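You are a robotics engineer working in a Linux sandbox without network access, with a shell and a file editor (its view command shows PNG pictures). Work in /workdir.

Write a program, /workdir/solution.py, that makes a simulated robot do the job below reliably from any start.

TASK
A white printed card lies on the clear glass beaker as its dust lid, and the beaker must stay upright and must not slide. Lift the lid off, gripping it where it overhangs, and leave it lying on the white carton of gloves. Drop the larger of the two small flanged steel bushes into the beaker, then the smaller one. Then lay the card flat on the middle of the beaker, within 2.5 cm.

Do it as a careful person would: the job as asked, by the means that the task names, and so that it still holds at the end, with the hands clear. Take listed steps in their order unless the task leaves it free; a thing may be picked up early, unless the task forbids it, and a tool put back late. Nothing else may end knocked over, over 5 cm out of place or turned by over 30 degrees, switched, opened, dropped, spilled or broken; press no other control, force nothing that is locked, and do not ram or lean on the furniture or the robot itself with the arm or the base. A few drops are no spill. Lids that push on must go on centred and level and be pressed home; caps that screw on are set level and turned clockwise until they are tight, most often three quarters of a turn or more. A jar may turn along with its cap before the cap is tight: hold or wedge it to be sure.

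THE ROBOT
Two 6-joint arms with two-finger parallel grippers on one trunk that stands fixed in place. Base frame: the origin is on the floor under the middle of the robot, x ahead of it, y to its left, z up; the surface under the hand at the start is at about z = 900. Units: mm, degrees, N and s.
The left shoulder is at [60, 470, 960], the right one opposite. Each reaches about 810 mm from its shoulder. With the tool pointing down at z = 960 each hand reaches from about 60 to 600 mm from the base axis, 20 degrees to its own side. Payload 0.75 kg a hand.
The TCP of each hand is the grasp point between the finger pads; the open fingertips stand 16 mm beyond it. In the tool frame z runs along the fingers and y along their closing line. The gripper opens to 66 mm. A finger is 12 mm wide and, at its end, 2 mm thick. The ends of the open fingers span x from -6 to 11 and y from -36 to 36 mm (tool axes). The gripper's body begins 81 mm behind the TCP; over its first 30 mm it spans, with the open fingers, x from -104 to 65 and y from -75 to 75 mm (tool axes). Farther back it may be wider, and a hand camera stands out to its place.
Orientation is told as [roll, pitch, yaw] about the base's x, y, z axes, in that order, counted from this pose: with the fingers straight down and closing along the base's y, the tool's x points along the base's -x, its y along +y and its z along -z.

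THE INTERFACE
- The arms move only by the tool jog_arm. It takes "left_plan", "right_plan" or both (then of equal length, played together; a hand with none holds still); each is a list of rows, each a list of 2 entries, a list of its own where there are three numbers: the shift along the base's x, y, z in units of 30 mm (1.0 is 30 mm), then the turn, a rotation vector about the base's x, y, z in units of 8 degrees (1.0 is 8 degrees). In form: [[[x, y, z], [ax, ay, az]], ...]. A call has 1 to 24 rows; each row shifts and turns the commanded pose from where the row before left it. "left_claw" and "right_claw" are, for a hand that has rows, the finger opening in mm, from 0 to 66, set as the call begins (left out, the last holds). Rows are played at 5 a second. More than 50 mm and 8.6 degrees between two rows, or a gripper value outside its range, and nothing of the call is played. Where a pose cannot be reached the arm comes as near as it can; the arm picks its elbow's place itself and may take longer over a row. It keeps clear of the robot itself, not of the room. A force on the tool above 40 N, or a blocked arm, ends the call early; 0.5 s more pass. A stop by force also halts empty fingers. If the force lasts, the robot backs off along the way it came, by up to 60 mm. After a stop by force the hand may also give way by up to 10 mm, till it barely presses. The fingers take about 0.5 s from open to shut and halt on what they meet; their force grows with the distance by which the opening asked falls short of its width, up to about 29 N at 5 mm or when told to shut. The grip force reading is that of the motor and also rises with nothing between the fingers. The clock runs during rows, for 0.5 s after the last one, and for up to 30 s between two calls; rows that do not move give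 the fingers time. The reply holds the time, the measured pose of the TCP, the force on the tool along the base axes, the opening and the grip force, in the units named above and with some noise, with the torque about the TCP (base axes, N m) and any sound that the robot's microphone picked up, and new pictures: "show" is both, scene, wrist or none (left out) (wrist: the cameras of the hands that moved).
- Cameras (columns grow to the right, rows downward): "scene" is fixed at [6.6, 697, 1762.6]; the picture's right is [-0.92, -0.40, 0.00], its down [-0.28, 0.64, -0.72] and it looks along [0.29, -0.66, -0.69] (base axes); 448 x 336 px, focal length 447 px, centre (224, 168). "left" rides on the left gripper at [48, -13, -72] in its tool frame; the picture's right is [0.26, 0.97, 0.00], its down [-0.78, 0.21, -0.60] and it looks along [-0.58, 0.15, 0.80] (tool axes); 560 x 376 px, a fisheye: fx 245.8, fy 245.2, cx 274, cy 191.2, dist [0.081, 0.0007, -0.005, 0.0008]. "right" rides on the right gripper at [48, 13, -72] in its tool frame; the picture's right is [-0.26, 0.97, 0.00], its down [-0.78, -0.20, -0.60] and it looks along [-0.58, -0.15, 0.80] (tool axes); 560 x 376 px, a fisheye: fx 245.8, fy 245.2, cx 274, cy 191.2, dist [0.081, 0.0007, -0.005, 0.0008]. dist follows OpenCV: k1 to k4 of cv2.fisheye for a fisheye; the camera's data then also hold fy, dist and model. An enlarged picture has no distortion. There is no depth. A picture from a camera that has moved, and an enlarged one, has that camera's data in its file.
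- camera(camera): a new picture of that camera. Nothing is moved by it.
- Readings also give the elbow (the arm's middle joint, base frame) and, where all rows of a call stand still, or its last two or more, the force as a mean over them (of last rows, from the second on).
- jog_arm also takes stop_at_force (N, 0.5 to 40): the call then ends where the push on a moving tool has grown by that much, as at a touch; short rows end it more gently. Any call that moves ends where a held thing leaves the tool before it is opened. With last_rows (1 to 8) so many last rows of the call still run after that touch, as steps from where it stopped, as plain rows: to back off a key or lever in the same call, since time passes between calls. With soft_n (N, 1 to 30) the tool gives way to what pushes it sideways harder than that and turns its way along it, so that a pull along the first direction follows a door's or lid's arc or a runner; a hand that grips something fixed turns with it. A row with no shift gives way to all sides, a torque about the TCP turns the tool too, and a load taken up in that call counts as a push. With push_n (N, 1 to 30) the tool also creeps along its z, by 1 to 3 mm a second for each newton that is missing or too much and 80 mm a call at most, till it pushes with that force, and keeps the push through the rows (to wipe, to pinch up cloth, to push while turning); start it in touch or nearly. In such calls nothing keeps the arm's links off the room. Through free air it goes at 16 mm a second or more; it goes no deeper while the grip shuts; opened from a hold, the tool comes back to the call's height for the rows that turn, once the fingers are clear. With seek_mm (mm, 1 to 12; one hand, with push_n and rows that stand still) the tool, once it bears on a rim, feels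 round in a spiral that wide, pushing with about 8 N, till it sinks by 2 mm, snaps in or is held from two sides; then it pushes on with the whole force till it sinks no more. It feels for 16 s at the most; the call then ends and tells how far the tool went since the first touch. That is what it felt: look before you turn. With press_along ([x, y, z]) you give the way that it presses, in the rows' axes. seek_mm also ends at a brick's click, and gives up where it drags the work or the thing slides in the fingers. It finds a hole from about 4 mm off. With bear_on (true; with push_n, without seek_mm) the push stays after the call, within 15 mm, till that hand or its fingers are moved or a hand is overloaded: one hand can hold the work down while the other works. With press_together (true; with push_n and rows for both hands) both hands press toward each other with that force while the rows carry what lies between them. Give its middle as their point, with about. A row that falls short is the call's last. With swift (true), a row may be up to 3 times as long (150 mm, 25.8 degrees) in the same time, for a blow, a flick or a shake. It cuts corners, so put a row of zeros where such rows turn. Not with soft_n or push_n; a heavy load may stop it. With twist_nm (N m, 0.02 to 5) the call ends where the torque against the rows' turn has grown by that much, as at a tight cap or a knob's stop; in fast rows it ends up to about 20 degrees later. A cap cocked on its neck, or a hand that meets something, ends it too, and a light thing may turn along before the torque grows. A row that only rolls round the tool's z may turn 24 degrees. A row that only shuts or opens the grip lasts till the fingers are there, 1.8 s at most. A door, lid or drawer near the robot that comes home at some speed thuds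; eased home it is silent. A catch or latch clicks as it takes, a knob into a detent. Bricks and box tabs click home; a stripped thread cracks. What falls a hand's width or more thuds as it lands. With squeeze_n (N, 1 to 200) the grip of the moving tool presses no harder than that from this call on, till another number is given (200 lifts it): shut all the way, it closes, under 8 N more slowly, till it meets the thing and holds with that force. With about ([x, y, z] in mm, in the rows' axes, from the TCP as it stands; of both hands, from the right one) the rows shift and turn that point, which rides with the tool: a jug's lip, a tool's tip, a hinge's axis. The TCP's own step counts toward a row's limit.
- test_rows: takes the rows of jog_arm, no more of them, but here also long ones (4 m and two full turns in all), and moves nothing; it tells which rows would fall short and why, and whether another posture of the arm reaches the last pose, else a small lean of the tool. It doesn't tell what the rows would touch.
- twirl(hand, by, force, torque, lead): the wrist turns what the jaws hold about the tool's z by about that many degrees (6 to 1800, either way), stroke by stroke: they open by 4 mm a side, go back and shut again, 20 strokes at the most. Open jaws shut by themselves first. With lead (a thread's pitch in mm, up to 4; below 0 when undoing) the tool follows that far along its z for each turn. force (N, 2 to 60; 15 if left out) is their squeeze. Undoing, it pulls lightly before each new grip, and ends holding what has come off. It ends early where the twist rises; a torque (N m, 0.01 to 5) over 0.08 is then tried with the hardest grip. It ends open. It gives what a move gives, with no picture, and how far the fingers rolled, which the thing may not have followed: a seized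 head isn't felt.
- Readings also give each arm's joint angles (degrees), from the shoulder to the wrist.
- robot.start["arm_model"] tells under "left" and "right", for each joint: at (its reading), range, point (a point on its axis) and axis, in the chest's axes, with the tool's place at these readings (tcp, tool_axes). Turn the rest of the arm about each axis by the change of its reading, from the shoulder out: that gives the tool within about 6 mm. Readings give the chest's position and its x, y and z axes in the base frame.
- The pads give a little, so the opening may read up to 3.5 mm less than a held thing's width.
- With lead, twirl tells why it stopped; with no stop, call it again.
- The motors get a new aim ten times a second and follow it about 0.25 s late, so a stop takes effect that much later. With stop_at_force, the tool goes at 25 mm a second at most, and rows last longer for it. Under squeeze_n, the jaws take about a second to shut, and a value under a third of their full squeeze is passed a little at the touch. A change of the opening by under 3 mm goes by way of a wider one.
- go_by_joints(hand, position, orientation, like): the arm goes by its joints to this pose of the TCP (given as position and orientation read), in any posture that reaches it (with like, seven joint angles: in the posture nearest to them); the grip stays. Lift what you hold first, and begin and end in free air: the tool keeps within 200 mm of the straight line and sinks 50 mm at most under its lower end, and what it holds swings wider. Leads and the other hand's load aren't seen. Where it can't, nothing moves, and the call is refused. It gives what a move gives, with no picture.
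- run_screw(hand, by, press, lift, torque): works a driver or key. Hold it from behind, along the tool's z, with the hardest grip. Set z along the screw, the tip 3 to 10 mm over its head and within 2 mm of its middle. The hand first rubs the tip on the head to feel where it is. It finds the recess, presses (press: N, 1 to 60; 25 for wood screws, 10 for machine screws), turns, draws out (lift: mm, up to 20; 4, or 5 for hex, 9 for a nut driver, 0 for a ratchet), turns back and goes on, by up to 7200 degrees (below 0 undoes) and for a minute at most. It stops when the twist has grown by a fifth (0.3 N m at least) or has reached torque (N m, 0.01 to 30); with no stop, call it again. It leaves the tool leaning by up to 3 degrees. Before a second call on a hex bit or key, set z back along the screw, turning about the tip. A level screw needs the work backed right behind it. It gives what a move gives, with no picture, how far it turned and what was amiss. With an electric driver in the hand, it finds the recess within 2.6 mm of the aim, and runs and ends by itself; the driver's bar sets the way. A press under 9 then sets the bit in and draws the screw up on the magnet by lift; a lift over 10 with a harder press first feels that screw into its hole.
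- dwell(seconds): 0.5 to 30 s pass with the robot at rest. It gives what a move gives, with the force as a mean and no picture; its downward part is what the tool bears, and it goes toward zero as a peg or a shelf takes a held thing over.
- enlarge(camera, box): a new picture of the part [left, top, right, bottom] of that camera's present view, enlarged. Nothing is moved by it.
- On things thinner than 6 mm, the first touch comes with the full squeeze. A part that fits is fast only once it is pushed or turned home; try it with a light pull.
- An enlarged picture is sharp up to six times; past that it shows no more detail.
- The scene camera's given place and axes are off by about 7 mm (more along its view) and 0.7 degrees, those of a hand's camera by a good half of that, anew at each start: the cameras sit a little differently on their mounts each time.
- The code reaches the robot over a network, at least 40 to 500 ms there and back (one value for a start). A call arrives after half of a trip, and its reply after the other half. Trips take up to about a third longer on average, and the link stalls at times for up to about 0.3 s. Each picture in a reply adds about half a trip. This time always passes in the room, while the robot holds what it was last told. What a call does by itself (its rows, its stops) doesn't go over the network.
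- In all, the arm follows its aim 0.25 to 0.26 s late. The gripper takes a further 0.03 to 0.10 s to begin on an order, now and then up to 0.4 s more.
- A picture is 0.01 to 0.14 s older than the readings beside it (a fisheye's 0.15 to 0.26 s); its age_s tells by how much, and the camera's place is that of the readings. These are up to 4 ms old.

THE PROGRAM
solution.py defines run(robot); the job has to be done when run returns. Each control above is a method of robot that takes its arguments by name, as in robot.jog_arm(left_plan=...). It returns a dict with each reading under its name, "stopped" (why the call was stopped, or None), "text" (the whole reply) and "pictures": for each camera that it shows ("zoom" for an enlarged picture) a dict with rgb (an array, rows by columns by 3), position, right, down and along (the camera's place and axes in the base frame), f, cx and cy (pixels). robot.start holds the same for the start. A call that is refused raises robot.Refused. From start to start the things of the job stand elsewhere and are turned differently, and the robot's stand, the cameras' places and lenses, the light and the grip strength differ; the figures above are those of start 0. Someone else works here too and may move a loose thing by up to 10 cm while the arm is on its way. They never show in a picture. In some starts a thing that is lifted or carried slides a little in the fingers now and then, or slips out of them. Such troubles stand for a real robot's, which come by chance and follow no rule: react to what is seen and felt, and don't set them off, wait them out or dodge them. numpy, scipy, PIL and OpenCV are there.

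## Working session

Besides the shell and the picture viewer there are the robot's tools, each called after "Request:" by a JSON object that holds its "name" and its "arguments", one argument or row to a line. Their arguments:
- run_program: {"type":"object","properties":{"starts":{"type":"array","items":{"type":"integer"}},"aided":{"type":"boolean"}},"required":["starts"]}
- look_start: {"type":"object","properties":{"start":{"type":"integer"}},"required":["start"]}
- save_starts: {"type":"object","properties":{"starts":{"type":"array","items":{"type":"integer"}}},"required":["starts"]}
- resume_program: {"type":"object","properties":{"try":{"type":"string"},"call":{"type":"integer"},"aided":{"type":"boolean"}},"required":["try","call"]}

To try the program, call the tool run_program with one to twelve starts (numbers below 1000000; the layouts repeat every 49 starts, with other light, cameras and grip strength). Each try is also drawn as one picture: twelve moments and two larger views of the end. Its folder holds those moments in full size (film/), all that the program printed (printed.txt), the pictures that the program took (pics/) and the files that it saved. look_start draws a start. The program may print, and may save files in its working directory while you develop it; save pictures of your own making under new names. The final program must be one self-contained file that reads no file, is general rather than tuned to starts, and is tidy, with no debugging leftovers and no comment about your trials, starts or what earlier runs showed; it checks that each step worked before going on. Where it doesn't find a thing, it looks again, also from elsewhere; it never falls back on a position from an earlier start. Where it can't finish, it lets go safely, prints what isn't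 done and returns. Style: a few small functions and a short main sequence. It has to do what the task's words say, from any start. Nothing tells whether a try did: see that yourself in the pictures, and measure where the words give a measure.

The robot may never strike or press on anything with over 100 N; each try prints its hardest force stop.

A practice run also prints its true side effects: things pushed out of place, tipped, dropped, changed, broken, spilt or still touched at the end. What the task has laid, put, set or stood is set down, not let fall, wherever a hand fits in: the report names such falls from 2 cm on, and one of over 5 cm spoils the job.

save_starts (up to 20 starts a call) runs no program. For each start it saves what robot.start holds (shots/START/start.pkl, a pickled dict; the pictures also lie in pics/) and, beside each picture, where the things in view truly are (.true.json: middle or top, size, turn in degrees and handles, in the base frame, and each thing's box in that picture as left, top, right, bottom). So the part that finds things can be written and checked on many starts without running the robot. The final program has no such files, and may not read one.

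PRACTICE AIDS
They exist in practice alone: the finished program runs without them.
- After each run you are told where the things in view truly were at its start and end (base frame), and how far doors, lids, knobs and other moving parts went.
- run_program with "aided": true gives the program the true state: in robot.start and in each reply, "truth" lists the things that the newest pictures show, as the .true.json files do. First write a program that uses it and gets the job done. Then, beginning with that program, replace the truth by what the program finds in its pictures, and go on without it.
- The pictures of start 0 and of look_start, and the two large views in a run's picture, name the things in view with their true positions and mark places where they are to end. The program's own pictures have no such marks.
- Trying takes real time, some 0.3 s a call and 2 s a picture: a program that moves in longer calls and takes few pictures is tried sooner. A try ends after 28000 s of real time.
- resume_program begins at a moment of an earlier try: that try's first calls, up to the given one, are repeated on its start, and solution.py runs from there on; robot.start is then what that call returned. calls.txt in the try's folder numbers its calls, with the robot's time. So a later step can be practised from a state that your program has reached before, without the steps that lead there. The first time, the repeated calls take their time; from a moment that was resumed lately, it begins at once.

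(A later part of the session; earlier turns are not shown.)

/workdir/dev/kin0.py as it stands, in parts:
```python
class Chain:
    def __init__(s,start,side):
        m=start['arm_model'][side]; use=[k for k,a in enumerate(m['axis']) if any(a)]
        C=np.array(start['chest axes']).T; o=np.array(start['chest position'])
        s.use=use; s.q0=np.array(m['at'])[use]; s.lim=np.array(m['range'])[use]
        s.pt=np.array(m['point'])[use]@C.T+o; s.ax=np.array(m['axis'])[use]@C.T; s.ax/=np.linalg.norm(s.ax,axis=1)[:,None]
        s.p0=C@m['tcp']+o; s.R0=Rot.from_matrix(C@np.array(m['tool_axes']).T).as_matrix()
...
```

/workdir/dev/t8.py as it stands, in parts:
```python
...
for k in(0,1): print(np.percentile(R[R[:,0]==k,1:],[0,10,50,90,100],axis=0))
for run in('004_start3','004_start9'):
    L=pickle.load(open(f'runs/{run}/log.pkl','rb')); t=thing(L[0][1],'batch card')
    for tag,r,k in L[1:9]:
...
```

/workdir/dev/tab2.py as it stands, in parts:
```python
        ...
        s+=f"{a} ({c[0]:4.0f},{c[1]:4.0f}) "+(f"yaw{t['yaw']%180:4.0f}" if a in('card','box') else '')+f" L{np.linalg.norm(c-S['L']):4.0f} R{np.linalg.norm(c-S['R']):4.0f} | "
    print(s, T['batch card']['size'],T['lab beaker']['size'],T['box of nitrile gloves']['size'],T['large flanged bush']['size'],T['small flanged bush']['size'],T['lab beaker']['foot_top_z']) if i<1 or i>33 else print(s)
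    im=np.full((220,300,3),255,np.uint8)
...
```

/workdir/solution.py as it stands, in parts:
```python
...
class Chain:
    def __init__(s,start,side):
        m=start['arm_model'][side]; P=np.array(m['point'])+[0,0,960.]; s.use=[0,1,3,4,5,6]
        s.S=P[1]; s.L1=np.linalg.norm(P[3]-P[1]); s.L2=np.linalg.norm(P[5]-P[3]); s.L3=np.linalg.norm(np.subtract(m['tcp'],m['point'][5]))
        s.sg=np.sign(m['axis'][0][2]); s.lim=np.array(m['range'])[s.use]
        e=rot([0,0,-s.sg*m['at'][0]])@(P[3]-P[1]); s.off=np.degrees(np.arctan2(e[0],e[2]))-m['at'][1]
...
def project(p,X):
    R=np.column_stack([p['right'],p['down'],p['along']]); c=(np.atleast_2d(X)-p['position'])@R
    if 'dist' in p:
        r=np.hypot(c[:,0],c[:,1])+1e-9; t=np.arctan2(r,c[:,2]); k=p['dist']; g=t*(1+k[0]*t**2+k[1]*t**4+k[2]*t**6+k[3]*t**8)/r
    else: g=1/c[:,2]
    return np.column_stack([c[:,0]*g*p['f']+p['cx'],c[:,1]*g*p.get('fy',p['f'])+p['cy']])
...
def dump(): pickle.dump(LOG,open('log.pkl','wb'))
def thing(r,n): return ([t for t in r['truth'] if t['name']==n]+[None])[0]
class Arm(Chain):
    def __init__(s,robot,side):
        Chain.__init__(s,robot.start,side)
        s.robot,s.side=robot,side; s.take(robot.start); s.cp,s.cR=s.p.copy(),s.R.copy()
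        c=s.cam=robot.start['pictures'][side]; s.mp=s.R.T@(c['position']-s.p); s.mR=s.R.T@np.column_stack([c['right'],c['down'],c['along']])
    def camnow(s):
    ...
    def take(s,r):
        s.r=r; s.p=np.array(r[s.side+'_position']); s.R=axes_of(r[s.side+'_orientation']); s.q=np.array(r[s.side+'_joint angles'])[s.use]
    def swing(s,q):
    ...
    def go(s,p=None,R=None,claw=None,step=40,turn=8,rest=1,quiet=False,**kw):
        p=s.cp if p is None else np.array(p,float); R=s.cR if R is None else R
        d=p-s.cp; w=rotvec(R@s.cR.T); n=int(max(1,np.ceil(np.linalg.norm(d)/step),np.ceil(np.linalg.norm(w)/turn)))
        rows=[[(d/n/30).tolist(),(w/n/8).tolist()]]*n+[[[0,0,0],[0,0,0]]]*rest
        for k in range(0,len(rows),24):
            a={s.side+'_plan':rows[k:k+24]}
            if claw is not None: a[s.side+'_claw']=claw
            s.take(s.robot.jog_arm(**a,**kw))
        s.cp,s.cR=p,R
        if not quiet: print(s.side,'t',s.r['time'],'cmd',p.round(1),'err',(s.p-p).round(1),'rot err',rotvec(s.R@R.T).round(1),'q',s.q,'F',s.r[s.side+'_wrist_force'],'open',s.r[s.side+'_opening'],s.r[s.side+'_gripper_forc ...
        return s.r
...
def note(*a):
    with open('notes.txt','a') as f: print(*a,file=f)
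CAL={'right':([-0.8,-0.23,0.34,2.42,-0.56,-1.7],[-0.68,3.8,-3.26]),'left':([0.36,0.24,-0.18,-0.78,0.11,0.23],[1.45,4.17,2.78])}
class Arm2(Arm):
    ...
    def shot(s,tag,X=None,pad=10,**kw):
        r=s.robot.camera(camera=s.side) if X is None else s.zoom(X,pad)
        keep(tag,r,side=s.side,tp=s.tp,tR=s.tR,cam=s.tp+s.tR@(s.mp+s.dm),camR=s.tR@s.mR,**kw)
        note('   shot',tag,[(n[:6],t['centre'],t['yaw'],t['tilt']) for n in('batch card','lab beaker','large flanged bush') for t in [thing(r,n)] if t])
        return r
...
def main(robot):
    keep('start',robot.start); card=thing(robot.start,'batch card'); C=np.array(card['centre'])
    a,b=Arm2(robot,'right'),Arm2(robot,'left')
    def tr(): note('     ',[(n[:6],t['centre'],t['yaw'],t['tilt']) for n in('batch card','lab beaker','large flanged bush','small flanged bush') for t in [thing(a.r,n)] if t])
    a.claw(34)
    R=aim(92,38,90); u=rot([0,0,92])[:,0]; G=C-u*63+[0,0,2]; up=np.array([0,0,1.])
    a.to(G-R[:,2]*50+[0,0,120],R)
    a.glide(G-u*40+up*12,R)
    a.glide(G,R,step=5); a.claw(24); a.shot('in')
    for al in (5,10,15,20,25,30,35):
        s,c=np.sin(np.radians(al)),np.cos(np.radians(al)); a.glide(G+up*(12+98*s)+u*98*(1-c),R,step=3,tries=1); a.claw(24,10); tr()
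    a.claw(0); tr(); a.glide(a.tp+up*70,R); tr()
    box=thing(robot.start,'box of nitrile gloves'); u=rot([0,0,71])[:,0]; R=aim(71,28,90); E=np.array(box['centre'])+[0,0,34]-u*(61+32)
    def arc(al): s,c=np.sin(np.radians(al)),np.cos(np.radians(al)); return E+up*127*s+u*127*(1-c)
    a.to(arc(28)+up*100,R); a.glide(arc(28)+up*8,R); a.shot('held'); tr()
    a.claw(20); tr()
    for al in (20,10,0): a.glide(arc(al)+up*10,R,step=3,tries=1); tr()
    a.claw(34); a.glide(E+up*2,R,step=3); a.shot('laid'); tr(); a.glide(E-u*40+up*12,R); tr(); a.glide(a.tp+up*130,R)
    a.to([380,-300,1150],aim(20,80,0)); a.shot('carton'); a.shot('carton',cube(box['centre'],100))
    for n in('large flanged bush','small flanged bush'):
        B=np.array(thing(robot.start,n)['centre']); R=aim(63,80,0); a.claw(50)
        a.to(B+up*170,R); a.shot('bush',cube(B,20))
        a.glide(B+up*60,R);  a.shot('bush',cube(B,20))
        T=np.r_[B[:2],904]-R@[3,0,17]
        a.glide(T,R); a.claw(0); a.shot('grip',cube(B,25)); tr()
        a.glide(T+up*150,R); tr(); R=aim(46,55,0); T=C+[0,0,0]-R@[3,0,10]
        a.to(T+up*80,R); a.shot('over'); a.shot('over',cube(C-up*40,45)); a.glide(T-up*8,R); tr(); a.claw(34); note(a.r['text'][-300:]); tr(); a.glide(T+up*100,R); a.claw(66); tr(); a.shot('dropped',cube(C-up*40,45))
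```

View /workdir/dev/m.png

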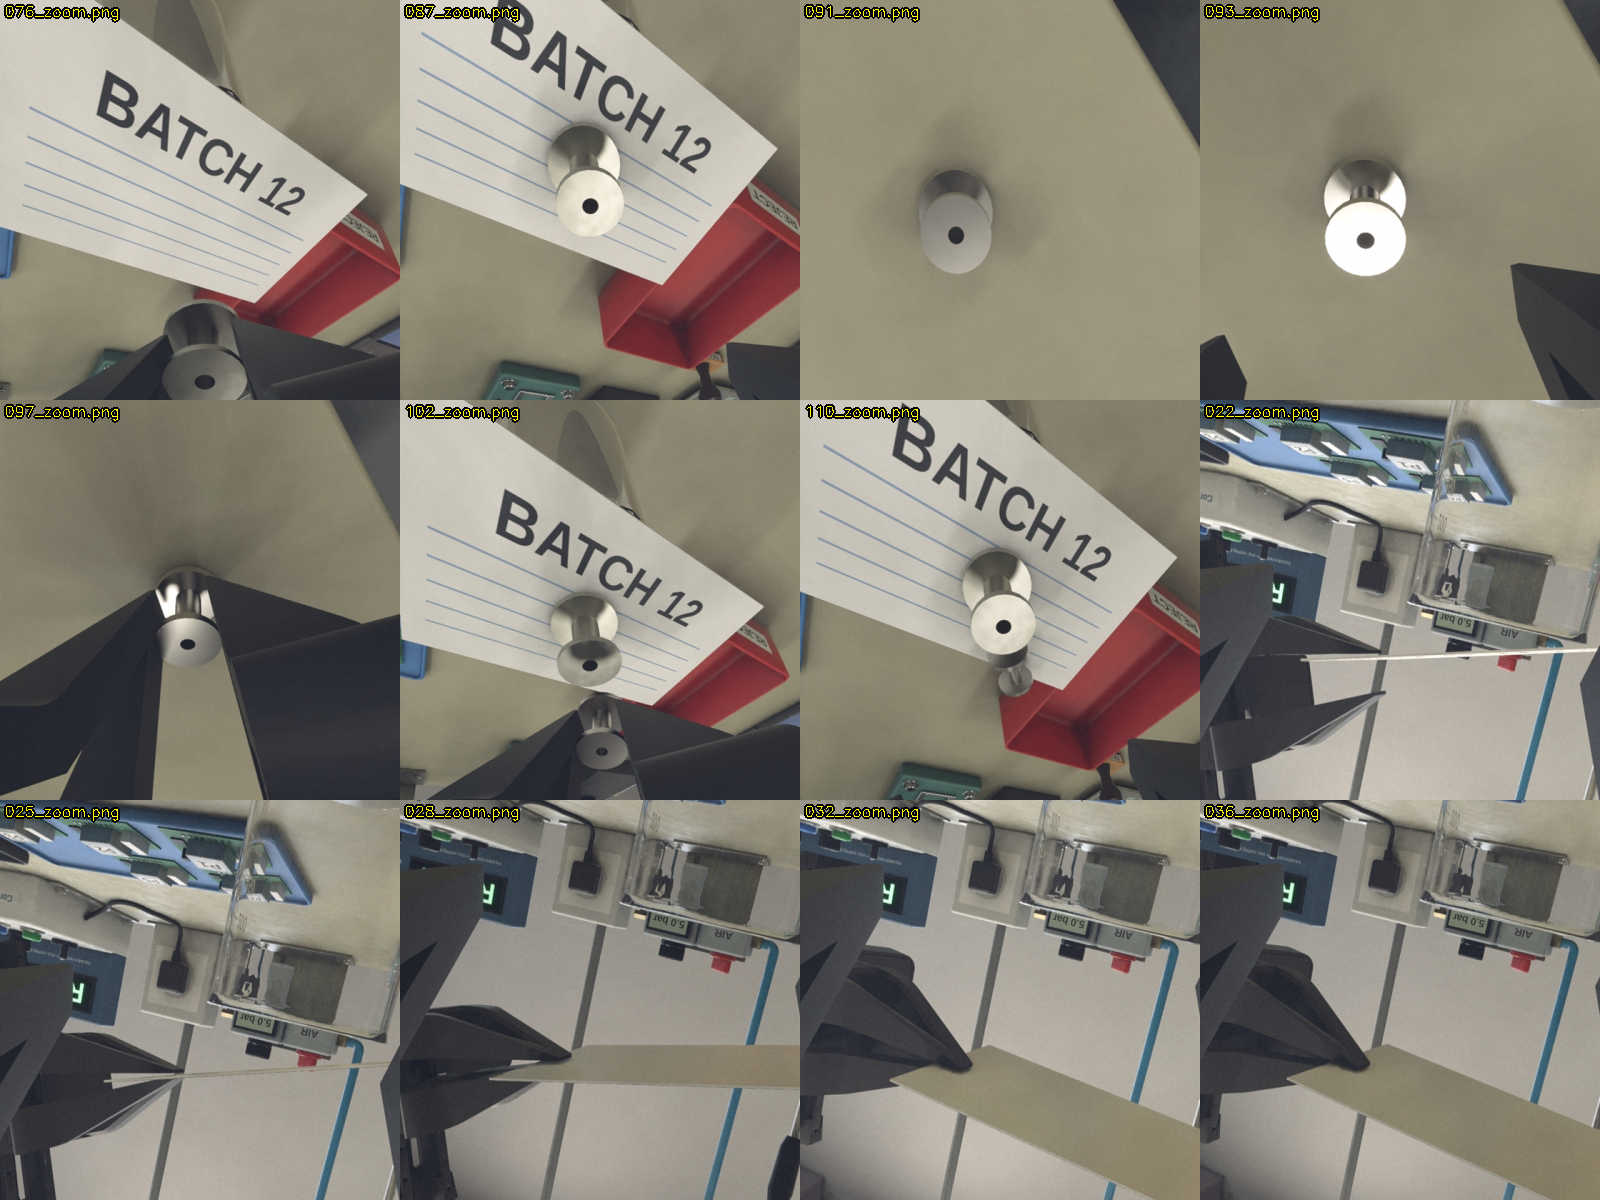

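```bash
mkdir -p /workdir/src && cd /workdir && cat > src/a_core.py <<'EOF'
"""Take the card off the beaker, drop both bushes in, and lay the card back.

Lengths are in mm and angles in degrees; a pose is a 4 x 4 matrix in the base frame.
"""
from dataclasses import dataclass, replace
from itertools import product

import cv2
import numpy as np
from numpy.linalg import inv, norm
from scipy import ndimage
from scipy.optimize import least_squares
from scipy.spatial.transform import Rotation

BENCH = 900      # height of the bench top
TRAVEL = 1020    # above this height the hand clears all that stands on the bench
BACK = 690       # tall equipment may stand beyond this x
MARGIN = 8       # room that the hand leaves round what it must not touch
X, Y, Z = range(3)


class Trouble(Exception):
    """A step did not work."""


# ---------------------------------------------------------------- geometry

def sin(angle):
    return np.sin(np.radians(angle))


def cos(angle):
    return np.cos(np.radians(angle))


def atan(y, x):
    return np.degrees(np.arctan2(y, x))


def shift(x=0, y=0, z=0):
    pose = np.eye(4)
    pose[:3, 3] = x, y, z
    return pose


def turn(axis, angle):
    i, j = (axis + 1) % 3, (axis + 2) % 3
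    pose = np.eye(4)
    pose[i, i] = pose[j, j] = cos(angle)
    pose[j, i] = sin(angle)
    pose[i, j] = -pose[j, i]
    return pose


def aim(heading, pitch, roll=0):
    """Axes whose z points along a compass heading and dips by pitch."""
    return turn(Z, heading) @ turn(Y, 90 + pitch) @ turn(Z, roll)


def apply(pose, points):
    return points @ pose[:3, :3].T + pose[:3, 3]


def lattice(*axes):
    return np.stack(np.meshgrid(*axes, indexing="ij"), axis=-1).squeeze().astype(float)


def block(*spans, step=18):
    """Points that fill a box, given as (low, high) along each axis."""
    return lattice(*(np.linspace(a, b, int(np.ceil((b - a) / step)) + 1) for a, b in spans)).reshape(-1, 3)


@dataclass(eq=False)
class Thing:
    """An upright box or cylinder; its pose is that of the middle of its top."""
    name: str
    length: float
    width: float
    height: float
    round: bool = False
    pose: np.ndarray = None

    @property
    def middle(self):
        return self.pose[:3, 3]

    def face(self, step=18, rim=0):
        """Points on the top, and within rim round it, in the thing's own frame."""
        a, b = self.length / 2 + rim, self.width / 2 + rim
        return block((-a, a), (-b, b), (0, 0), step=step)

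    def outline(self):
        """Points on the edge of the top and their outward normals, in the thing's own frame."""
        angles = np.arange(0, 360, 7.5) if self.round else np.repeat([0, 90, 180, 270], 12)
        normals = np.column_stack([cos(angles), sin(angles), 0 * angles])
        along = 0 if self.round else np.tile(np.linspace(-0.88, 0.88, 12), 4)[:, None]
        return (normals + along * apply(turn(Z, 90), normals)) * [self.length / 2, self.width / 2, 0], normals

    def beside(self, points):
        """How far the points lie outside the outline, seen from above."""
        local = abs(apply(inv(self.pose), points)[..., :2])
        if self.round:
            return norm(local, axis=-1) - self.width / 2
        out = local - [self.length / 2, self.width / 2]
        return norm(np.maximum(out, 0), axis=-1) + np.minimum(out.max(axis=-1), 0)


# ---------------------------------------------------------------- arms

HOME = np.array([0, -7, 66, 0, 100, 0])
LIMITS = np.array([[-100, -55, 18, -163, 14, -163], [100, 77, 142, 163, 118, 163]])
CRANK = np.array([0, 11.3, -11.3, 0, 0, 0])  # the upper arm is cranked by this angle
TIP = shift(3.5, 0, 17)                      # the fingertips in the tool frame
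FINGER = np.array([[-80, -24, 24, 6, 29], [-60, -28, 28, 6, 29], [-40, -24, 24, 5, 26],
                   [0, -8, 13, 1.5, 9], [17, -1, 9, 0, 2]])  # z, span of x, span of y
BODY = np.vstack([block((-42, 39), (-80, 80), (-114, -76)), block((-44, 44), (-48, 48), (-230, -130)),
                  block((-118, -40), (-29, 29), (-147, -79)), block((40, 71), (-29, 29), (-94, -66))])


def hand_points(jaws):
    """The shape of the hand at this opening, in the tool frame."""
    z = np.linspace(-80, 17, 13)
    x0, x1, y0, y1 = (np.interp(z, FINGER[:, 0], column) for column in FINGER.T[1:])
    fingers = [np.column_stack([x, side * (y + jaws / 2), z])
               for x, y, side in product((x0, (x0 + x1) / 2, x1), (y0, y1), (1, -1))]
    return np.vstack([BODY, *fingers])


def strain(joints):
    """A cost that grows near the joints' limits and is infinite beyond them."""
    room = np.minimum(joints - LIMITS[0], LIMITS[1] - joints)
    return np.sum(np.maximum(18 - room, 0) ** 2) / 30 if room.min() > 0 else np.inf


def rows_between(start, end):
    move = end[:3, 3] - start[:3, 3]
    spin = Rotation.from_matrix(end[:3, :3] @ start[:3, :3].T).as_rotvec(degrees=True)
    count = int(max(norm(move) / 45, norm(spin) / 8)) + 1
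    return [[(move / count / 30).tolist(), (spin / count / 8).tolist()]] * count


class Arm:
    """One arm. Its joints and pose are the readings corrected by its calibration."""

    def __init__(self, robot, side):
        self.robot, self.side, self.reply = robot, side, robot.start
        model = robot.start["arm_model"][side]
        chain = np.vstack([np.array(model["point"])[[1, 3, 5]], model["tcp"]])
        self.shoulder = chain[0] + robot.start["chest position"]
        self.links = norm(np.diff(chain, axis=0), axis=1)
        self.way = np.sign(model["axis"][0][Z])
        self.eye = shift(48, 13 * self.way, -72) @ turn(Y, -18) @ turn(X, 7.5 * self.way)  # looks between the fingers
        self.errors = np.zeros(12)  # of six joints, of the camera's place and of its axes
        self.command = self.lead(self.joints)
        self.lens = View(self, robot.start["pictures"][side])

    @property
    def reading(self):
        angles = np.delete(self.reply[f"{self.side}_joint angles"], 2)
        return angles * [self.way, 1, 1, self.way, 1, self.way] + CRANK

    @property
    def joints(self):
        return self.reading + self.errors[:6]

    @property
    def pose(self):
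        return self.forward(self.joints)

    @property
    def opening(self):
        return self.reply[f"{self.side}_opening"]

    def forward(self, joints):
        pose = shift(*self.shoulder)
        for axis, angle, length in zip((Z, Y, Y, Z, Y, Z), joints, (0, *self.links[:2], 0, 0, self.links[2])):
            pose = pose @ turn(axis, angle) @ shift(z=length)
        return pose

    def inverse(self, pose):
        """The joint angles for a pose; out of reach, those of the stretched arm."""
        upper, lower, hand = self.links
        wrist = pose[:3, 3] - hand * pose[:3, Z] - self.shoulder
        elbow = np.degrees(np.arccos(np.clip((wrist @ wrist - upper ** 2 - lower ** 2) / (2 * upper * lower), -1, 1)))
        shoulder = atan(norm(wrist[:2]), wrist[Z]) - atan(lower * sin(elbow), upper + lower * cos(elbow))
        waist = atan(wrist[Y], wrist[X])
        rest = turn(Y, -shoulder - elbow) @ turn(Z, -waist) @ pose
        return np.array([waist, shoulder, elbow, atan(rest[Y, Z], rest[X, Z]),
                         atan(norm(rest[:2, Z]), rest[Z, Z]), atan(rest[Z, Y], -rest[Z, X])])

    def effort(self, poses):
        """The cost of going through these poses; infinite where the arm cannot."""
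        path = np.array([self.inverse(pose) for pose in poses])
        return max(map(strain, path)) if abs(np.diff(path, axis=0)).max() < 60 else np.inf

    def lead(self, joints, lean=0):
        """The command that brings the soft joints to these angles against sag and friction."""
        out = self.links[:2] @ sin([joints[1], joints[1] + joints[2]])
        sag = np.array([0, out / 340, 0.45, 0, 0, 0])
        friction = np.array([0.15, 0.8 + out / 1550, 0.45, 0.18, 0.2, 0.25])
        return self.forward(joints - self.errors[:6] - sag + lean * friction)

    def play(self, rows, jaws=None):
        claw = {} if jaws is None else {f"{self.side}_claw": jaws}
        for first in range(0, len(rows), 24):
            self.reply = self.robot.jog_arm(**{f"{self.side}_plan": rows[first:first + 24]}, **claw)
            if self.reply["stopped"]:
                self.command = self.lead(self.joints)
                raise Trouble(f"the {self.side} arm was stopped: {self.reply['stopped']}")

    def grip(self, jaws):
        self.play([[[0, 0, 0], [0, 0, 0]]] * 2, jaws)

    def follow(self, path, jaws=None):
        """Play a path of joint angles, and learn from where the hand comes to rest."""
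        lean, commands = 0, [self.command]
        for last, joints in zip([self.joints, *path], path):
            lean = np.clip(lean + (joints - last) / 0.08, -1, 1)
            commands.append(self.lead(joints, lean))
        commands += [commands[-1], commands[-1], self.lead(path[-1])]
        self.play([row for pair in zip(commands, commands[1:]) for row in rows_between(*pair)], jaws)
        miss = (self.pose - self.forward(path[-1]))[:3, 3]
        self.command = self.lead(path[-1] + 0.6 * (self.joints - path[-1]))
        return norm(miss)

    def glide(self, goal, step=8, within=1.8):
        """Move in a straight line, by step at each row, and settle at the goal."""
        for _ in range(4):
            start = self.pose
            move = goal[:3, 3] - start[:3, 3]
            shares = np.linspace(0, 1, int(norm(move) / step) + 3)[1:]
            miss = self.follow([self.inverse(start + share * (goal - start)) for share in shares])
            if miss < within:
                return
        if miss > within + 4:
            raise Trouble(f"the {self.side} hand stays {miss:.0f} mm short of its aim")

    def swing(self, goal, jaws=None, load=()):
        """Go through free air to these joint angles, drawing the arm in as far as needed."""
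        points = np.vstack([hand_points(66), *load])
        start = self.joints
        time = np.linspace(0, 180, int(norm((goal - start) * [2, 2, 1.5, 1, 1, 1]) / 5) + 4)[:, None]
        for tuck in np.linspace(0, 1, 8):
            path = start + (goal - start) * (1 - cos(time)) / 2
            path[:, 1:3] += tuck * sin(time) * (HOME - path)[:, 1:3]
            swept = np.array([apply(self.forward(joints), points) for joints in path])
            low, far = swept[..., Z].min(axis=1), swept[..., X].max(axis=1)
            if low.min() > min(TRAVEL, low[0], low[-1]) - 4 and far.max() < max(BACK, far[0], far[-1]) + 4:
                break
        self.follow(path[1:], jaws)

    def viewpoints(self, target, distance):
        """(cost, joint angles) for looking at a point, the steepest and nearest views first."""
        found = []
        for far, pitch, heading, roll in product((1, 1.25, 1.5, 2), (90, 75, 60, 45, 32), range(0, 360, 20),
                                                 range(-120, 121, 60)):
            pose = shift(*target) @ aim(heading, pitch, roll) @ shift(z=-far * distance) @ inv(self.eye)
            joints = self.inverse(pose)
            cost = strain(joints) + (90 - pitch) / 2 + 50 * (far - 1) + norm(joints - self.joints) / 30
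            if cost < np.inf and self.links[:2] @ sin(np.cumsum(joints[1:3])) > 150:
                if apply(pose, hand_points(66))[:, Z].min() > TRAVEL:
                    found.append((cost, joints))
        return sorted(found, key=lambda pair: pair[0])

    def photo(self, points=None):
        """A picture from the hand: all that it sees, or enlarged on these points."""
        if points is None:
            return View(self, self.robot.camera(camera=self.side)["pictures"][self.side])
        self.lens.reading = self.reading
        size = np.array(self.lens.rgb.shape[1::-1])
        pixels = np.clip(self.lens.project(points), 16, size - 16)
        box = np.r_[pixels.min(axis=0) - 12, pixels.max(axis=0) + 12].astype(int).tolist()
        return View(self, self.robot.enlarge(camera=self.side, box=box)["pictures"]["zoom"])


EOF
cat > src/b_see.py <<'EOF'
# ---------------------------------------------------------------- seeing

class View:
    """A picture from a hand, placed in the room by that arm's calibration."""

    def __init__(self, arm, picture):
        self.arm, self.reading, self.data, self.rgb = arm, arm.reading, picture, picture["rgb"]
        given = np.eye(4)
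        given[:3] = np.column_stack([picture[key] for key in ("right", "down", "along", "position")])
        self.mount = inv(arm.forward(self.reading)) @ given

    def camera(self, errors=None):
        errors = self.arm.errors if errors is None else errors
        askew = shift(*errors[6:9]) @ turn(X, errors[9]) @ turn(Y, errors[10]) @ turn(Z, errors[11])
        return self.arm.forward(self.reading + errors[:6]) @ self.mount @ askew

    def project(self, points):
        local, data = apply(inv(self.camera()), points), self.data
        off_axis = norm(local[..., :2], axis=-1, keepdims=True) + 1e-9
        angle = np.minimum(np.arctan2(off_axis, local[..., 2:]), 1.5)
        spread = angle * np.polyval([*data["dist"][::-1], 1], angle ** 2) if "dist" in data else np.tan(angle)
        focal = data["f"], data.get("fy", data["f"])
        return local[..., :2] / off_axis * spread * focal + [data["cx"], data["cy"]]

    def colours(self, points):
        """The colours seen at a 2-d array of points; NaN outside the picture."""
        pixels = (self.project(points) - 0.5).astype(np.float32)
        smooth = cv2.GaussianBlur(self.rgb.astype(np.float32), (0, 0), 0.7) + 1
        return cv2.remap(smooth, pixels, None, cv2.INTER_LINEAR, borderValue=(np.nan,) * 3)

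    def lightness(self, points):
        return np.log(self.colours(points) @ [0.4, 0, 0.6] + 30)


def match(view, thing, reach, yaws, step=2):
    """(score, pose): where within reach of the thing's pose its outline best fits a light patch."""
    points, normals = thing.outline()
    pad, span = int(norm(points, axis=1).max() / step) + 2, 2 * int(reach / step) + 1
    axis = step * (np.arange(span + 2 * pad) - span // 2 - pad)
    plan = view.lightness(apply(thing.pose, lattice(axis, axis, 0)))
    slope = np.nan_to_num(np.stack(np.gradient(ndimage.gaussian_filter(plan, 1)), axis=-1))
    slope /= np.hypot(norm(slope, axis=-1, keepdims=True), 0.025)
    found = []
    for yaw in yaws:
        cells = np.rint(apply(turn(Z, yaw), points)[:, :2] / step).astype(int) + pad
        score = -sum(slope[i:i + span, j:j + span] @ normal[:2]
                     for (i, j), normal in zip(cells, apply(turn(Z, yaw), normals))) / len(cells)
        best = np.array(np.unravel_index(score.argmax(), score.shape))
        found.append((score.max(), thing.pose @ shift(*axis[best + pad]) @ turn(Z, yaw)))
    return max(found, key=lambda pair: pair[0])


def edges(view, thing):
    """(view, outline points, normals, rays to the edge that is seen near each)."""
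    points, normals = thing.outline()
    across = np.arange(-6, 6.01, 0.1)
    probes = apply(thing.pose, points[:, None] + across[:, None] * normals[:, None])
    drop = np.nan_to_num(-ndimage.gaussian_filter1d(np.exp(view.lightness(probes)), 5, order=1))
    seen = probes[np.arange(len(points)), drop.argmax(axis=1)]
    clear = drop.max(axis=1) > 0.8
    return view, points[clear], normals[clear], apply(inv(view.camera()), seen[clear])


def misfit(sighting, pose, errors=None):
    """How far the seen edges lie outside the outline of a thing at this pose."""
    view, points, normals, rays = sighting
    camera = inv(pose) @ view.camera(errors)
    rays = rays @ camera[:3, :3].T
    hits = camera[:3, 3] - rays * camera[Z, 3] / rays[:, 2:]
    return np.sum((hits - points) * normals, axis=1)


def nudged(pose, change):
    return pose @ shift(*change[:2]) @ turn(Z, change[2])


def solve(residuals, guess):
    """Least squares that sheds outliers step by step."""
    for scale in (8, 1.5, 0.4):
        guess = least_squares(residuals, guess, loss="cauchy", f_scale=scale, max_nfev=30).x
    return guess


def adjust(arm, card, sightings):
    """Fit the arm's errors and the card's pose to the sightings; give the share of edges that agree in each."""
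    usual = np.array([1, 1, 1, 2.5, 1.5, 3.5, 4, 4, 4, 0.3, 0.3, 0.3])

    def misfits(x):
        return [misfit(sighting, nudged(card.pose, x[12:]), x[:12]) for sighting in sightings]

    best = solve(lambda x: np.concatenate([*misfits(x), np.tile(0.05 * x[:12] / usual, 100)]), np.r_[arm.errors, 0, 0, 0])
    shares = [np.sum(abs(part) < 1) / 48 for part in misfits(best)]
    arm.errors, card.pose = best[:12], nudged(card.pose, best[12:])
    return shares


def calibrate(arm, card, count=7):
    """Look at the card in postures that differ widely, and work out how the arm's readings err."""
    choices = arm.viewpoints(card.middle, 290)
    costs, postures = np.array([cost for cost, _ in choices]), np.array([joints for _, joints in choices])
    novelty, sightings = np.full(len(choices), 100.0), []
    for _ in range(2 * count):
        joints = postures[np.argmax(novelty - 1.5 * costs)]
        novelty = np.minimum(novelty if sightings else np.inf, norm((postures - joints) * [2, 2, 2, 1, 2, 1], axis=1))
        arm.swing(joints, 66)
        view = arm.photo(apply(card.pose, card.face(rim=25 if len(sightings) > 2 else 55)))
        score, pose = match(view, card, 70, range(-20, 21, 2))
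        if score > 0.7:
            sightings.append(edges(view, replace(card, pose=pose)))
            shares = adjust(arm, card, sightings)
            if sum(share > 0.6 for share in shares) >= count:
                return
    raise Trouble(f"the {arm.side} camera has too few good views of the card")


EOF
cat > dev/wrap.py <<'EOF'


# ======================= dev only
import pickle as _pk, time as _tm, traceback as _tb
np.set_printoptions(suppress=True, precision=1, linewidth=220)
_LOG, _S = [], {'truth': {}, 'time': 0, 'tag': ''}
_N = {'card': 'batch card', 'beaker': 'lab beaker', 'carton': 'box of nitrile gloves', 'large bush': 'large flanged bush', 'small bush': 'small flanged bush'}
def note(*a):
    with open('notes.txt', 'a') as f: print('%6.1f' % _S['time'], *a, file=f)
def tpose(name):
    t = _S['truth'].get(_N[name])
    return None if t is None else shift(*t['centre'][:2], t['foot_top_z'][1]) @ turn(Z, t['yaw'])
def _see(r):
    for t in r.get('truth') or []:
        if t['name'] in _N.values():
            o = _S['truth'].get(t['name']); _S['truth'][t['name']] = t; l = _S.setdefault('last', {}).get(t['name'])
            if l is None or norm(np.subtract(l['centre'], t['centre'])) > 1.5 or abs(l.get('tilt', 0) - t.get('tilt', 0)) > 2:
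                _S['last'][t['name']] = t; note('        T', t['name'], t['centre'], t.get('yaw'), t.get('tilt'))
class _Spy:
    def __init__(s, robot): s.r = robot; s.start = robot.start; s.Refused = robot.Refused; s.n = 0; _see(robot.start)
    def __getattr__(s, k):
        def f(**kw):
            r = getattr(s.r, k)(**kw); s.n += 1; _S['n'] = s.n
            if 'time' in r: _S['time'] = r['time']
            if k == 'jog_arm':
                side = 'left' if 'left_plan' in kw else 'right'
                extra = {a: b for a, b in r.items() if not a.startswith(('left', 'right', 'chest', 'truth', 'text', 'pictures', 'time')) and b}
                txt = [l for l in r['text'].split('\n') if l and not l.startswith(('left_', 'right_', 'chest', 'time', 'truth'))]
                note('    #%d' % s.n, side[0], len(kw[side + '_plan']), 'claw', kw.get(side + '_claw'), r[side + '_position'], 'F', r[side + '_wrist_force'], 'open', r[side + '_opening'], r[side + '_gripper_force'], extra or '', txt or '')
            _see(r); return r
        return f
_vi = View.__init__
def _view(s, arm, picture):
    _vi(s, arm, picture); s.n = _S.get('n', 0)
    _LOG.append(dict(n=s.n, tag=_S['tag'], side=arm.side, reading=s.reading, errors=arm.errors.copy(), opening=arm.opening, truth=dict(_S['truth']),
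                     pic=dict(picture, rgb=cv2.imencode('.png', picture['rgb'])[1])))
View.__init__ = _view
def _fmt(v):
    if isinstance(v, np.ndarray) and v.shape == (4, 4): return '<%s %.1f>' % (v[:3, 3].round(1), atan(v[1, 0], v[0, 0]))
    if isinstance(v, Thing):
        t = tpose(v.name) if v.name in _N else None
        return v.name + ('' if v.pose is None else _fmt(v.pose) + ('' if t is None else ' ERR%s' % (v.pose - t)[:3, 3].round(1)))
    if isinstance(v, Arm): return v.side
    if isinstance(v, View): return 'view#%d' % v.n
    if isinstance(v, float): return '%.2f' % v
    if isinstance(v, (tuple, list)): return '(' + ', '.join(map(_fmt, v[:9])) + ')'
    if isinstance(v, np.ndarray) and v.size > 16: return '[..]'
    return str(v)[:100] if isinstance(v, (int, str, bool, np.ndarray, np.generic, type(None))) else '.'
def _trace(name, tag=True):
    if name not in globals(): return
    f = globals()[name]
    def g(*a, **k):
        old = _S['tag']; t0 = _tm.process_time()
        if tag: _S['tag'] = name + ':' + ','.join(x.name for x in a if isinstance(x, Thing)); note('>', name, _fmt(a))
        try: r = f(*a, **k)
        except Trouble as e: note('!', name, 'TROUBLE', e); raise
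        finally: _S['tag'] = old
        note('<', name, _fmt([x for x in a if isinstance(x, (Thing, Arm, View))]), '->', _fmt(r), 'cpu %.1f' % (_tm.process_time() - t0)); return r
    globals()[name] = g
_ai = Arm.__init__
def _arm(s, robot, side): _S.setdefault('arms', {})[side] = s; _ai(s, robot, side)
Arm.__init__ = _arm
_af = Arm.follow
def _follow(s, path, *a, **k):
    m = _af(s, path, *a, **k); note('      miss', (s.pose - s.forward(path[-1]))[:3, 3], 'q', s.joints.round(), 'dq', s.joints - path[-1]); return m
Arm.follow = _follow
for _n in 'match adjust'.split(): _trace(_n, False)
for _n in 'calibrate survey locate find_bush find_bushes plan_card move_card plan_bush drop_bush check_beaker'.split(): _trace(_n)
_run = run
def run(robot):
    try: _run(_Spy(robot))
    except Exception: note(_tb.format_exc()); print(_tb.format_exc()[-600:])
    finally:
        cal = {k: a.errors for k, a in _S.get('arms', {}).items()}; note('cal', cal, 'cpu', _tm.process_time())
        _pk.dump(dict(start=robot.start, views=_LOG, cal=cal), open('log.pkl', 'wb'))
EOF
cat > dev/exp1.py <<'EOF'
def run(robot):
    arms = [Arm(robot, s) for s in ("right", "left")]
    card = Thing("card", 127, 76, 2, pose=shift(480, 0, 997))
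    for arm in arms: arm.swing(HOME, 66)
    found = []
    for arm in arms:
        for x, y in ((330, -230), (540, -230), (540, 0), (330, 0)):
            arm.swing(arm.viewpoints([x, y * arm.way, BENCH], 400)[0][1])
            _S['tag'] = 'survey'; v = arm.photo(); found.append(match(v, card, 350, range(0, 180, 4), 3))
        arm.swing(HOME)
    card.pose = max(found, key=lambda p: p[0])[1]; note('card', _fmt(card))
    for arm in arms:
        calibrate(arm, card)
        if arm.side == 'right':
            carton = Thing("carton", 215, 122, 66, pose=tpose('carton'))
            arm.swing(arm.viewpoints(carton.middle, 340)[0][1]); _S['tag'] = 'carton'; arm.photo(); arm.photo(apply(carton.pose, carton.face(rim=40)))
        for n in ('large bush', 'small bush'):
            b = Thing(n, 26, 26, 22, True, tpose(n))
            if min(arms, key=lambda a: norm(a.shoulder - b.middle)) is arm:
                arm.swing(arm.viewpoints(b.middle, 220)[0][1]); _S['tag'] = n; arm.photo(); arm.photo(apply(b.pose, b.face(rim=30)))
        arm.swing(HOME)
EOF
cat src/a_core.py src/b_see.py dev/exp1.py dev/wrap.py > solution.py
cat > dev/u1.py <<'EOF'
import sys,pickle,time; sys.path.insert(0,'dev')
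exec(open('src/a_core.py').read()+open('src/b_see.py').read())
np.set_printoptions(suppress=True,precision=2,linewidth=200)
class R: pass
for run in ('004_start0','004_start3','004_start9','004_start15'):
    L=pickle.load(open(f'runs/{run}/log.pkl','rb')); rb=R(); rb.start=L[0][1]; t=[t for t in rb.start['truth'] if t['name']=='batch card'][0]
    for side in('right','left'):
        arm=Arm(rb,side); card=Thing('card',127,76,2,pose=shift(*t['centre'][:2],997)@turn(Z,t['yaw'])); S=[]; sc=[]
        t0=time.time(); n=len(arm.viewpoints(card.middle,290)); print('viewpoints',n,time.time()-t0); t0=time.time()
        for tag,r,k in L[1:]:
            if k['side']!=side: continue
            arm.reply={side+'_joint angles':np.insert(k['q'],2,0)}; v=View(arm,r['pictures']['zoom'])
            s,p=match(v,card,70,range(-20,21,2)); sc.append(s)
            if s>.7:
                S.append(edges(v,replace(card,pose=p))); sh=adjust(arm,card,S)
                if len(S) in(5,7): print('   ',len(S),arm.errors,card.middle-t['centre'])
        print(run,side,np.array(sc),'\n   ',len(S),arm.errors,card.middle-t['centre'],np.array(sh),np.median(abs(np.concatenate([misfit(s,card.pose) for s in S]))),time.time()-t0)
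EOF
python3 dev/u1.py
```

```text
viewpoints 167 0.27381229400634766
    5 [-0.   -0.1   0.12  2.43 -0.58 -1.81  4.02  2.   -1.92 -0.    0.01 -0.04] [-4.73  7.81  1.  ]
    7 [ 0.    0.13 -0.11  2.47 -0.43 -1.75  4.1   1.67 -3.03 -0.15  0.05 -0.01] [-5.3   7.86  1.  ]
004_start0 right [0.96 0.98 0.98 0.99 0.99 0.98 0.99 0.98 0.98 0.99 0.99 0.97 0.98 0.99 0.97 0.99] 
    16 [ 0.   -0.07  0.08  2.44 -0.54 -1.78  3.96  1.52 -2.01 -0.11  0.04 -0.02] [-4.82  7.78  1.  ] [1.   1.   1.   0.96 1.   0.96 1.   0.98 0.9  1.   1.   0.96 0.96 0.98 1.   1.  ] 0.16757170240524033 4.668582201004028
viewpoints 146 0.15472984313964844
    5 [ 0.    0.07  0.11  0.67  0.13 -0.06  4.22 -1.56  1.41 -0.35 -0.15 -0.18] [1.64 3.51 1.  ]
    7 [ 0.    0.27 -0.2   0.63  0.12  0.08  4.31 -1.82  1.79 -0.42 -0.12 -0.14] [2.2  2.42 1.  ]
004_start0 left [0.95 0.98 0.98 0.98 0.96 0.96 0.97 0.98 0.97 0.96 0.98 0.98 0.91 0.99 0.98 0.98] 
    16 [ 0.    0.22 -0.11  0.72  0.1  -0.16  4.49 -1.63  1.54 -0.44 -0.21 -0.16] [2.24 3.14 1.  ] [0.92 1.   1.   1.   0.98 0.96 0.96 1.   1.   0.96 1.   1.   0.98 1.   0.94 1.  ] 0.1310682318689764 4.917111158370972
viewpoints 114 0.1597154140472412
    5 [ 0.    0.38 -0.3  -1.22 -1.4  -5.81 -5.53  0.75  1.17  0.91 -0.24 -0.18] [11.35 -0.96  1.  ]
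    7 [-0.    0.43 -0.2  -1.02 -1.2  -6.03 -3.44  0.23 -4.31  0.38 -0.69 -0.54] [ 6.98 -3.48  1.  ]
004_start3 right [0.69 0.78 0.83 0.86 0.89 0.98 0.98 0.98 0.97 0.98 0.98 0.98 0.98 0.98 0.98 0.98] 
    15 [ 0.    0.44 -0.25 -1.04 -1.23 -6.11 -3.43 -0.66 -3.5   0.25 -0.71 -0.53] [ 7.63 -2.95  1.  ] [0.69 0.77 0.98 1.   0.25 0.9  1.   1.   0.96 1.   0.48 0.98 0.96 0.85 1.  ] 0.1963132530860534 6.81426215171814
viewpoints 164 0.1549060344696045
    5 [-0.    0.34 -0.32  0.74  1.8  -0.27  1.03  1.07  6.66  0.11 -0.3  -0.21] [-2.39  3.43  1.  ]
    7 [-0.    0.19 -0.23  0.74  1.64 -0.36  0.81  1.43  8.12  0.43 -0.26 -0.18] [-1.26  3.15  1.  ]
004_start3 left [0.98 0.97 0.97 0.98 0.96 0.98 0.98 0.97 0.97 0.98 0.97 0.95 0.97 0.98 0.98 0.98] 
    16 [-0.    0.12 -0.08  0.8   1.68 -0.17  0.66  0.89  7.69  0.21 -0.21 -0.29] [-1.92  4.    1.  ] [0.73 0.92 0.92 0.98 0.23 0.98 1.   0.71 0.94 1.   0.92 1.   0.98 0.94 1.   0.96] 0.20774296423781985 5.717969179153442
viewpoints 193 0.1585400104522705
    5 [-0.    0.37 -0.29  4.09  1.5  -2.41 -0.56  0.54  2.47  0.01  0.05  0.04] [-14.76  11.11   1.  ]
    7 [ 0.    0.05  0.12  4.04  1.28 -2.3   0.67  1.35  2.97  0.15 -0.14 -0.15] [-14.86  10.3    1.  ]
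004_start9 right [0.72 0.96 0.97 0.98 0.98 0.94 0.97 0.93 0.98 0.98 0.98 0.98 0.98 0.97 0.98 0.97] 
    16 [ 0.    0.05  0.11  4.1   1.22 -2.42  0.88  1.61  3.14  0.21 -0.2  -0.12] [-15.03  10.83   1.  ] [0.73 1.   0.96 0.75 1.   0.88 0.98 0.98 1.   1.   1.   1.   1.   0.94 1.   1.  ] 0.17615666376295278 6.458123207092285
viewpoints 145 0.16039037704467773
    5 [ 0.    0.3  -0.42  2.76 -0.09 -0.65 -2.59  2.43 -0.26 -0.63 -0.14 -0.1 ] [8.98 7.78 1.  ]
    7 [-0.    0.34 -0.41  2.89 -0.3  -0.67 -1.78  3.7   0.19 -0.41 -0.3  -0.17] [10.8   7.51  1.  ]
004_start9 left [0.98 0.96 0.91 0.97 0.98 0.98 0.98 0.97 0.98 0.97 0.98 0.98 0.96 0.97 0.97 0.96] 
    16 [-0.    0.35 -0.42  2.79 -0.33 -0.66 -1.36  4.32  0.37 -0.26 -0.37 -0.21] [10.61  7.01  1.  ] [0.98 0.98 0.81 1.   1.   1.   1.   0.98 1.   0.96 0.98 1.   0.92 1.   0.9  0.92] 0.23584745880074087 5.476246118545532
viewpoints 196 0.20713281631469727
    5 [-0.    0.53 -0.33 -3.05  1.7   0.38  6.95  1.98 -0.57 -0.14  0.38  0.24] [ 2.96 -9.94  1.  ]
    7 [-0.    0.58 -0.39 -3.03  1.73  0.3   6.41  1.77 -0.69 -0.18  0.46  0.26] [ 2.86 -9.68  1.  ]
004_start15 right [0.97 0.96 0.98 0.98 0.97 0.98 0.98 0.97 0.98 0.98 0.91 0.98 0.98 0.98 0.97 0.98] 
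    16 [ 0.    0.64 -0.52 -3.03  1.89 -0.08  5.58  2.14 -0.42 -0.09  0.52  0.4 ] [ 2.9  -9.87  1.  ] [0.77 1.   1.   0.94 0.92 1.   0.88 1.   0.96 0.98 0.98 1.   0.98 1.   0.98 1.  ] 0.2246950412385188 4.868820667266846
viewpoints 146 0.15795373916625977
    5 [-0.    0.21 -0.08  1.14 -1.26 -3.85  0.06 -4.23  2.96 -0.05  0.14  0.07] [7.59 2.25 1.  ]
    7 [ 0.    0.2  -0.07  1.11 -1.22 -3.84  0.06 -4.44  2.79 -0.09  0.15  0.05] [7.15 2.35 1.  ]
004_start15 left [0.89 0.97 0.88 0.97 0.98 0.98 0.98 0.97 0.98 0.96 0.98 0.98 0.98 0.96 0.98 0.97] 
    16 [-0.    0.25  0.03  0.93 -1.24 -3.29  1.3  -4.01  1.55 -0.1   0.05  0.  ] [5.98 2.56 1.  ] [1.   0.96 0.94 0.98 1.   1.   1.   0.98 0.5  0.96 0.31 1.   1.   0.94 0.98 1.  ] 0.22869439724055945 5.936517715454102
```

```bash
cd /workdir && python3 - <<'EOF'
s=open('src/b_see.py').read()
a=s.index('def solve(')
s=s[:a]+'''def solve(misfits, guess, usual):
    """Least squares that sheds outliers step by step; usual is how large each unknown tends to be."""
    for scale in (20, 2, 0.5):
        guess = least_squares(lambda x: np.r_[scale * np.arcsinh(misfits(x) / scale), x / usual], guess,
                              ftol=1e-3, max_nfev=20).x
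    return guess


def adjust(arms, card, sightings):
    """Fit the arms' errors and the card's pose to all the sightings."""
    def misfits(x):
        errors, pose = dict(zip(arms, x[3:].reshape(-1, 12))), nudged(card.pose, x)
        return np.concatenate([misfit(seen, pose, errors[seen[0].arm]) for seen in sightings])

    usual = [100] * 3 + [1, 1, 1, 2.5, 1.5, 3.5, 4, 4, 4, 0.4, 0.4, 0.4] * len(arms)
    best = solve(misfits, np.concatenate([np.zeros(3), *(arm.errors for arm in arms)]), usual)
    card.pose = nudged(card.pose, best)
    for arm, errors in zip(arms, best[3:].reshape(-1, 12)):
        arm.errors = errors


def agreement(sighting, pose):
    """The share of the outline that was seen where this pose has it."""
    return np.sum(abs(misfit(sighting, pose)) < 1.2) / 48


def varied(viewpoints, count):
    """Good viewpoints, each as unlike the earlier ones as can be."""
    costs, postures = (np.array(column) for column in zip(*viewpoints))
    novelty = np.full(len(costs), 1000.0)
    for _ in range(count):
        joints = postures[np.argmax(novelty - 1.5 * costs)]
        novelty = np.minimum(novelty, norm((postures - joints) * [2, 2, 2, 1, 2, 1], axis=1))
        yield joints


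def calibrate(arms, card, count=7):
    """Look at the card in many postures, and work out how each arm's readings err."""
    sightings = []
    for arm in arms:
        own = []
        for joints in varied(arm.viewpoints(card.middle, 290), 2 * count):
            arm.swing(joints, 66)
            view = arm.photo(apply(card.pose, card.face(rim=25 if len(own) > 2 else 55)))
            score, pose = match(view, card, 80, range(-20, 21, 2))
            if score > 0.7:
                own.append(edges(view, replace(card, pose=pose)))
                adjust(arms, card, sightings + own)
            if sum(agreement(seen, card.pose) > 0.6 for seen in own) == count:
                break
        else:
            raise Trouble(f"the {arm.side} camera has too few good views of the card")
        sightings += own
        arm.swing(HOME)


'''
open('src/b_see.py','w').write(s)
s=open('dev/exp1.py').read()
s=s.replace("    for arm in arms:\n        calibrate(arm, card)\n","    calibrate(arms, card)\n    for arm in arms:\n")
open('dev/exp1.py','w').write(s)
EOF
cat src/a_core.py src/b_see.py dev/exp1.py dev/wrap.py > solution.py; python3 -c "import solution"
```

```text
(no output)
```

Request:
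{"name": "run_program", "arguments": {
  "starts": [10],
  "aided": true
}}

```text
start 10: the program ran to its end; ended at 325 s after 95 calls; force stops 0; side effects: none; picture: runs/010_start10/film.png
truly, at the start (base frame, mm): batch card middle [612.0, 251.0, 996.0], turned -51.0 degrees; box of nitrile gloves middle [465.0, -178.0, 933.0], turned 30.0 degrees; large flanged bush middle [260.0, 73.0, 911.0], turned -74.0 degrees; lab beaker middle [613.0, 252.0, 947.0], turned -140.0 degrees; small flanged bush middle [277.0, 248.0, 910.0], turned 22.0 degrees; green pass bin middle [402.0, 550.0, 927.0], turned 90.0 degrees
truly, at the end (base frame, mm): batch card middle [612.0, 251.0, 996.0], turned -51.0 degrees; box of nitrile gloves middle [465.0, -178.0, 933.0], turned 30.0 degrees; large flanged bush middle [260.0, 73.0, 911.0], turned -74.0 degrees; lab beaker middle [613.0, 252.0, 947.0], turned -140.0 degrees; small flanged bush middle [277.0, 248.0, 910.0], turned 22.0 degrees; green pass bin middle [402.0, 550.0, 927.0], turned 90.0 degrees; red reject bin middle [637.0, 380.0, 927.0], turned 90.0 degrees; white setting block middle [649.0, -680.0, 964.0], turned 90.0 degrees
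truly, parts that move: blue program key slides from 0 (shut) to 4 (open) mm: -0 at the start, -0 to -0 on the way, -0 at the end; green test key slides from 0 (shut) to 4 (open) mm: -0 at the start, -0 to -0 on the way, -0 at the end; yellow insulation key slides from 0 (shut) to 4 (open) mm: -0 at the start, -0 to -0 on the way, -0 at the end; marking press lever turns from 0 (shut) to 80 (open) degrees: -0 at the start, -0 to -0 on the way, -0 at the end; press ram slides from -1 (shut) to 52 (open) mm: -0 at the start, -0 to -0 on the way, -0 at the end; gauge plunger slides from 0 (shut) to 20 (open) mm: -0 at the start, -0 to -0 on the way, -0 at the end; red emergency stop slides from 0 (shut) to 8 (open) mm: 0 at the start, 0 to 0 on the way, 0 at the end; white reset key slides from 0 (shut) to 4 (open) mm: -0 at the start, -0 to -0 on the way, -0 at the end
```

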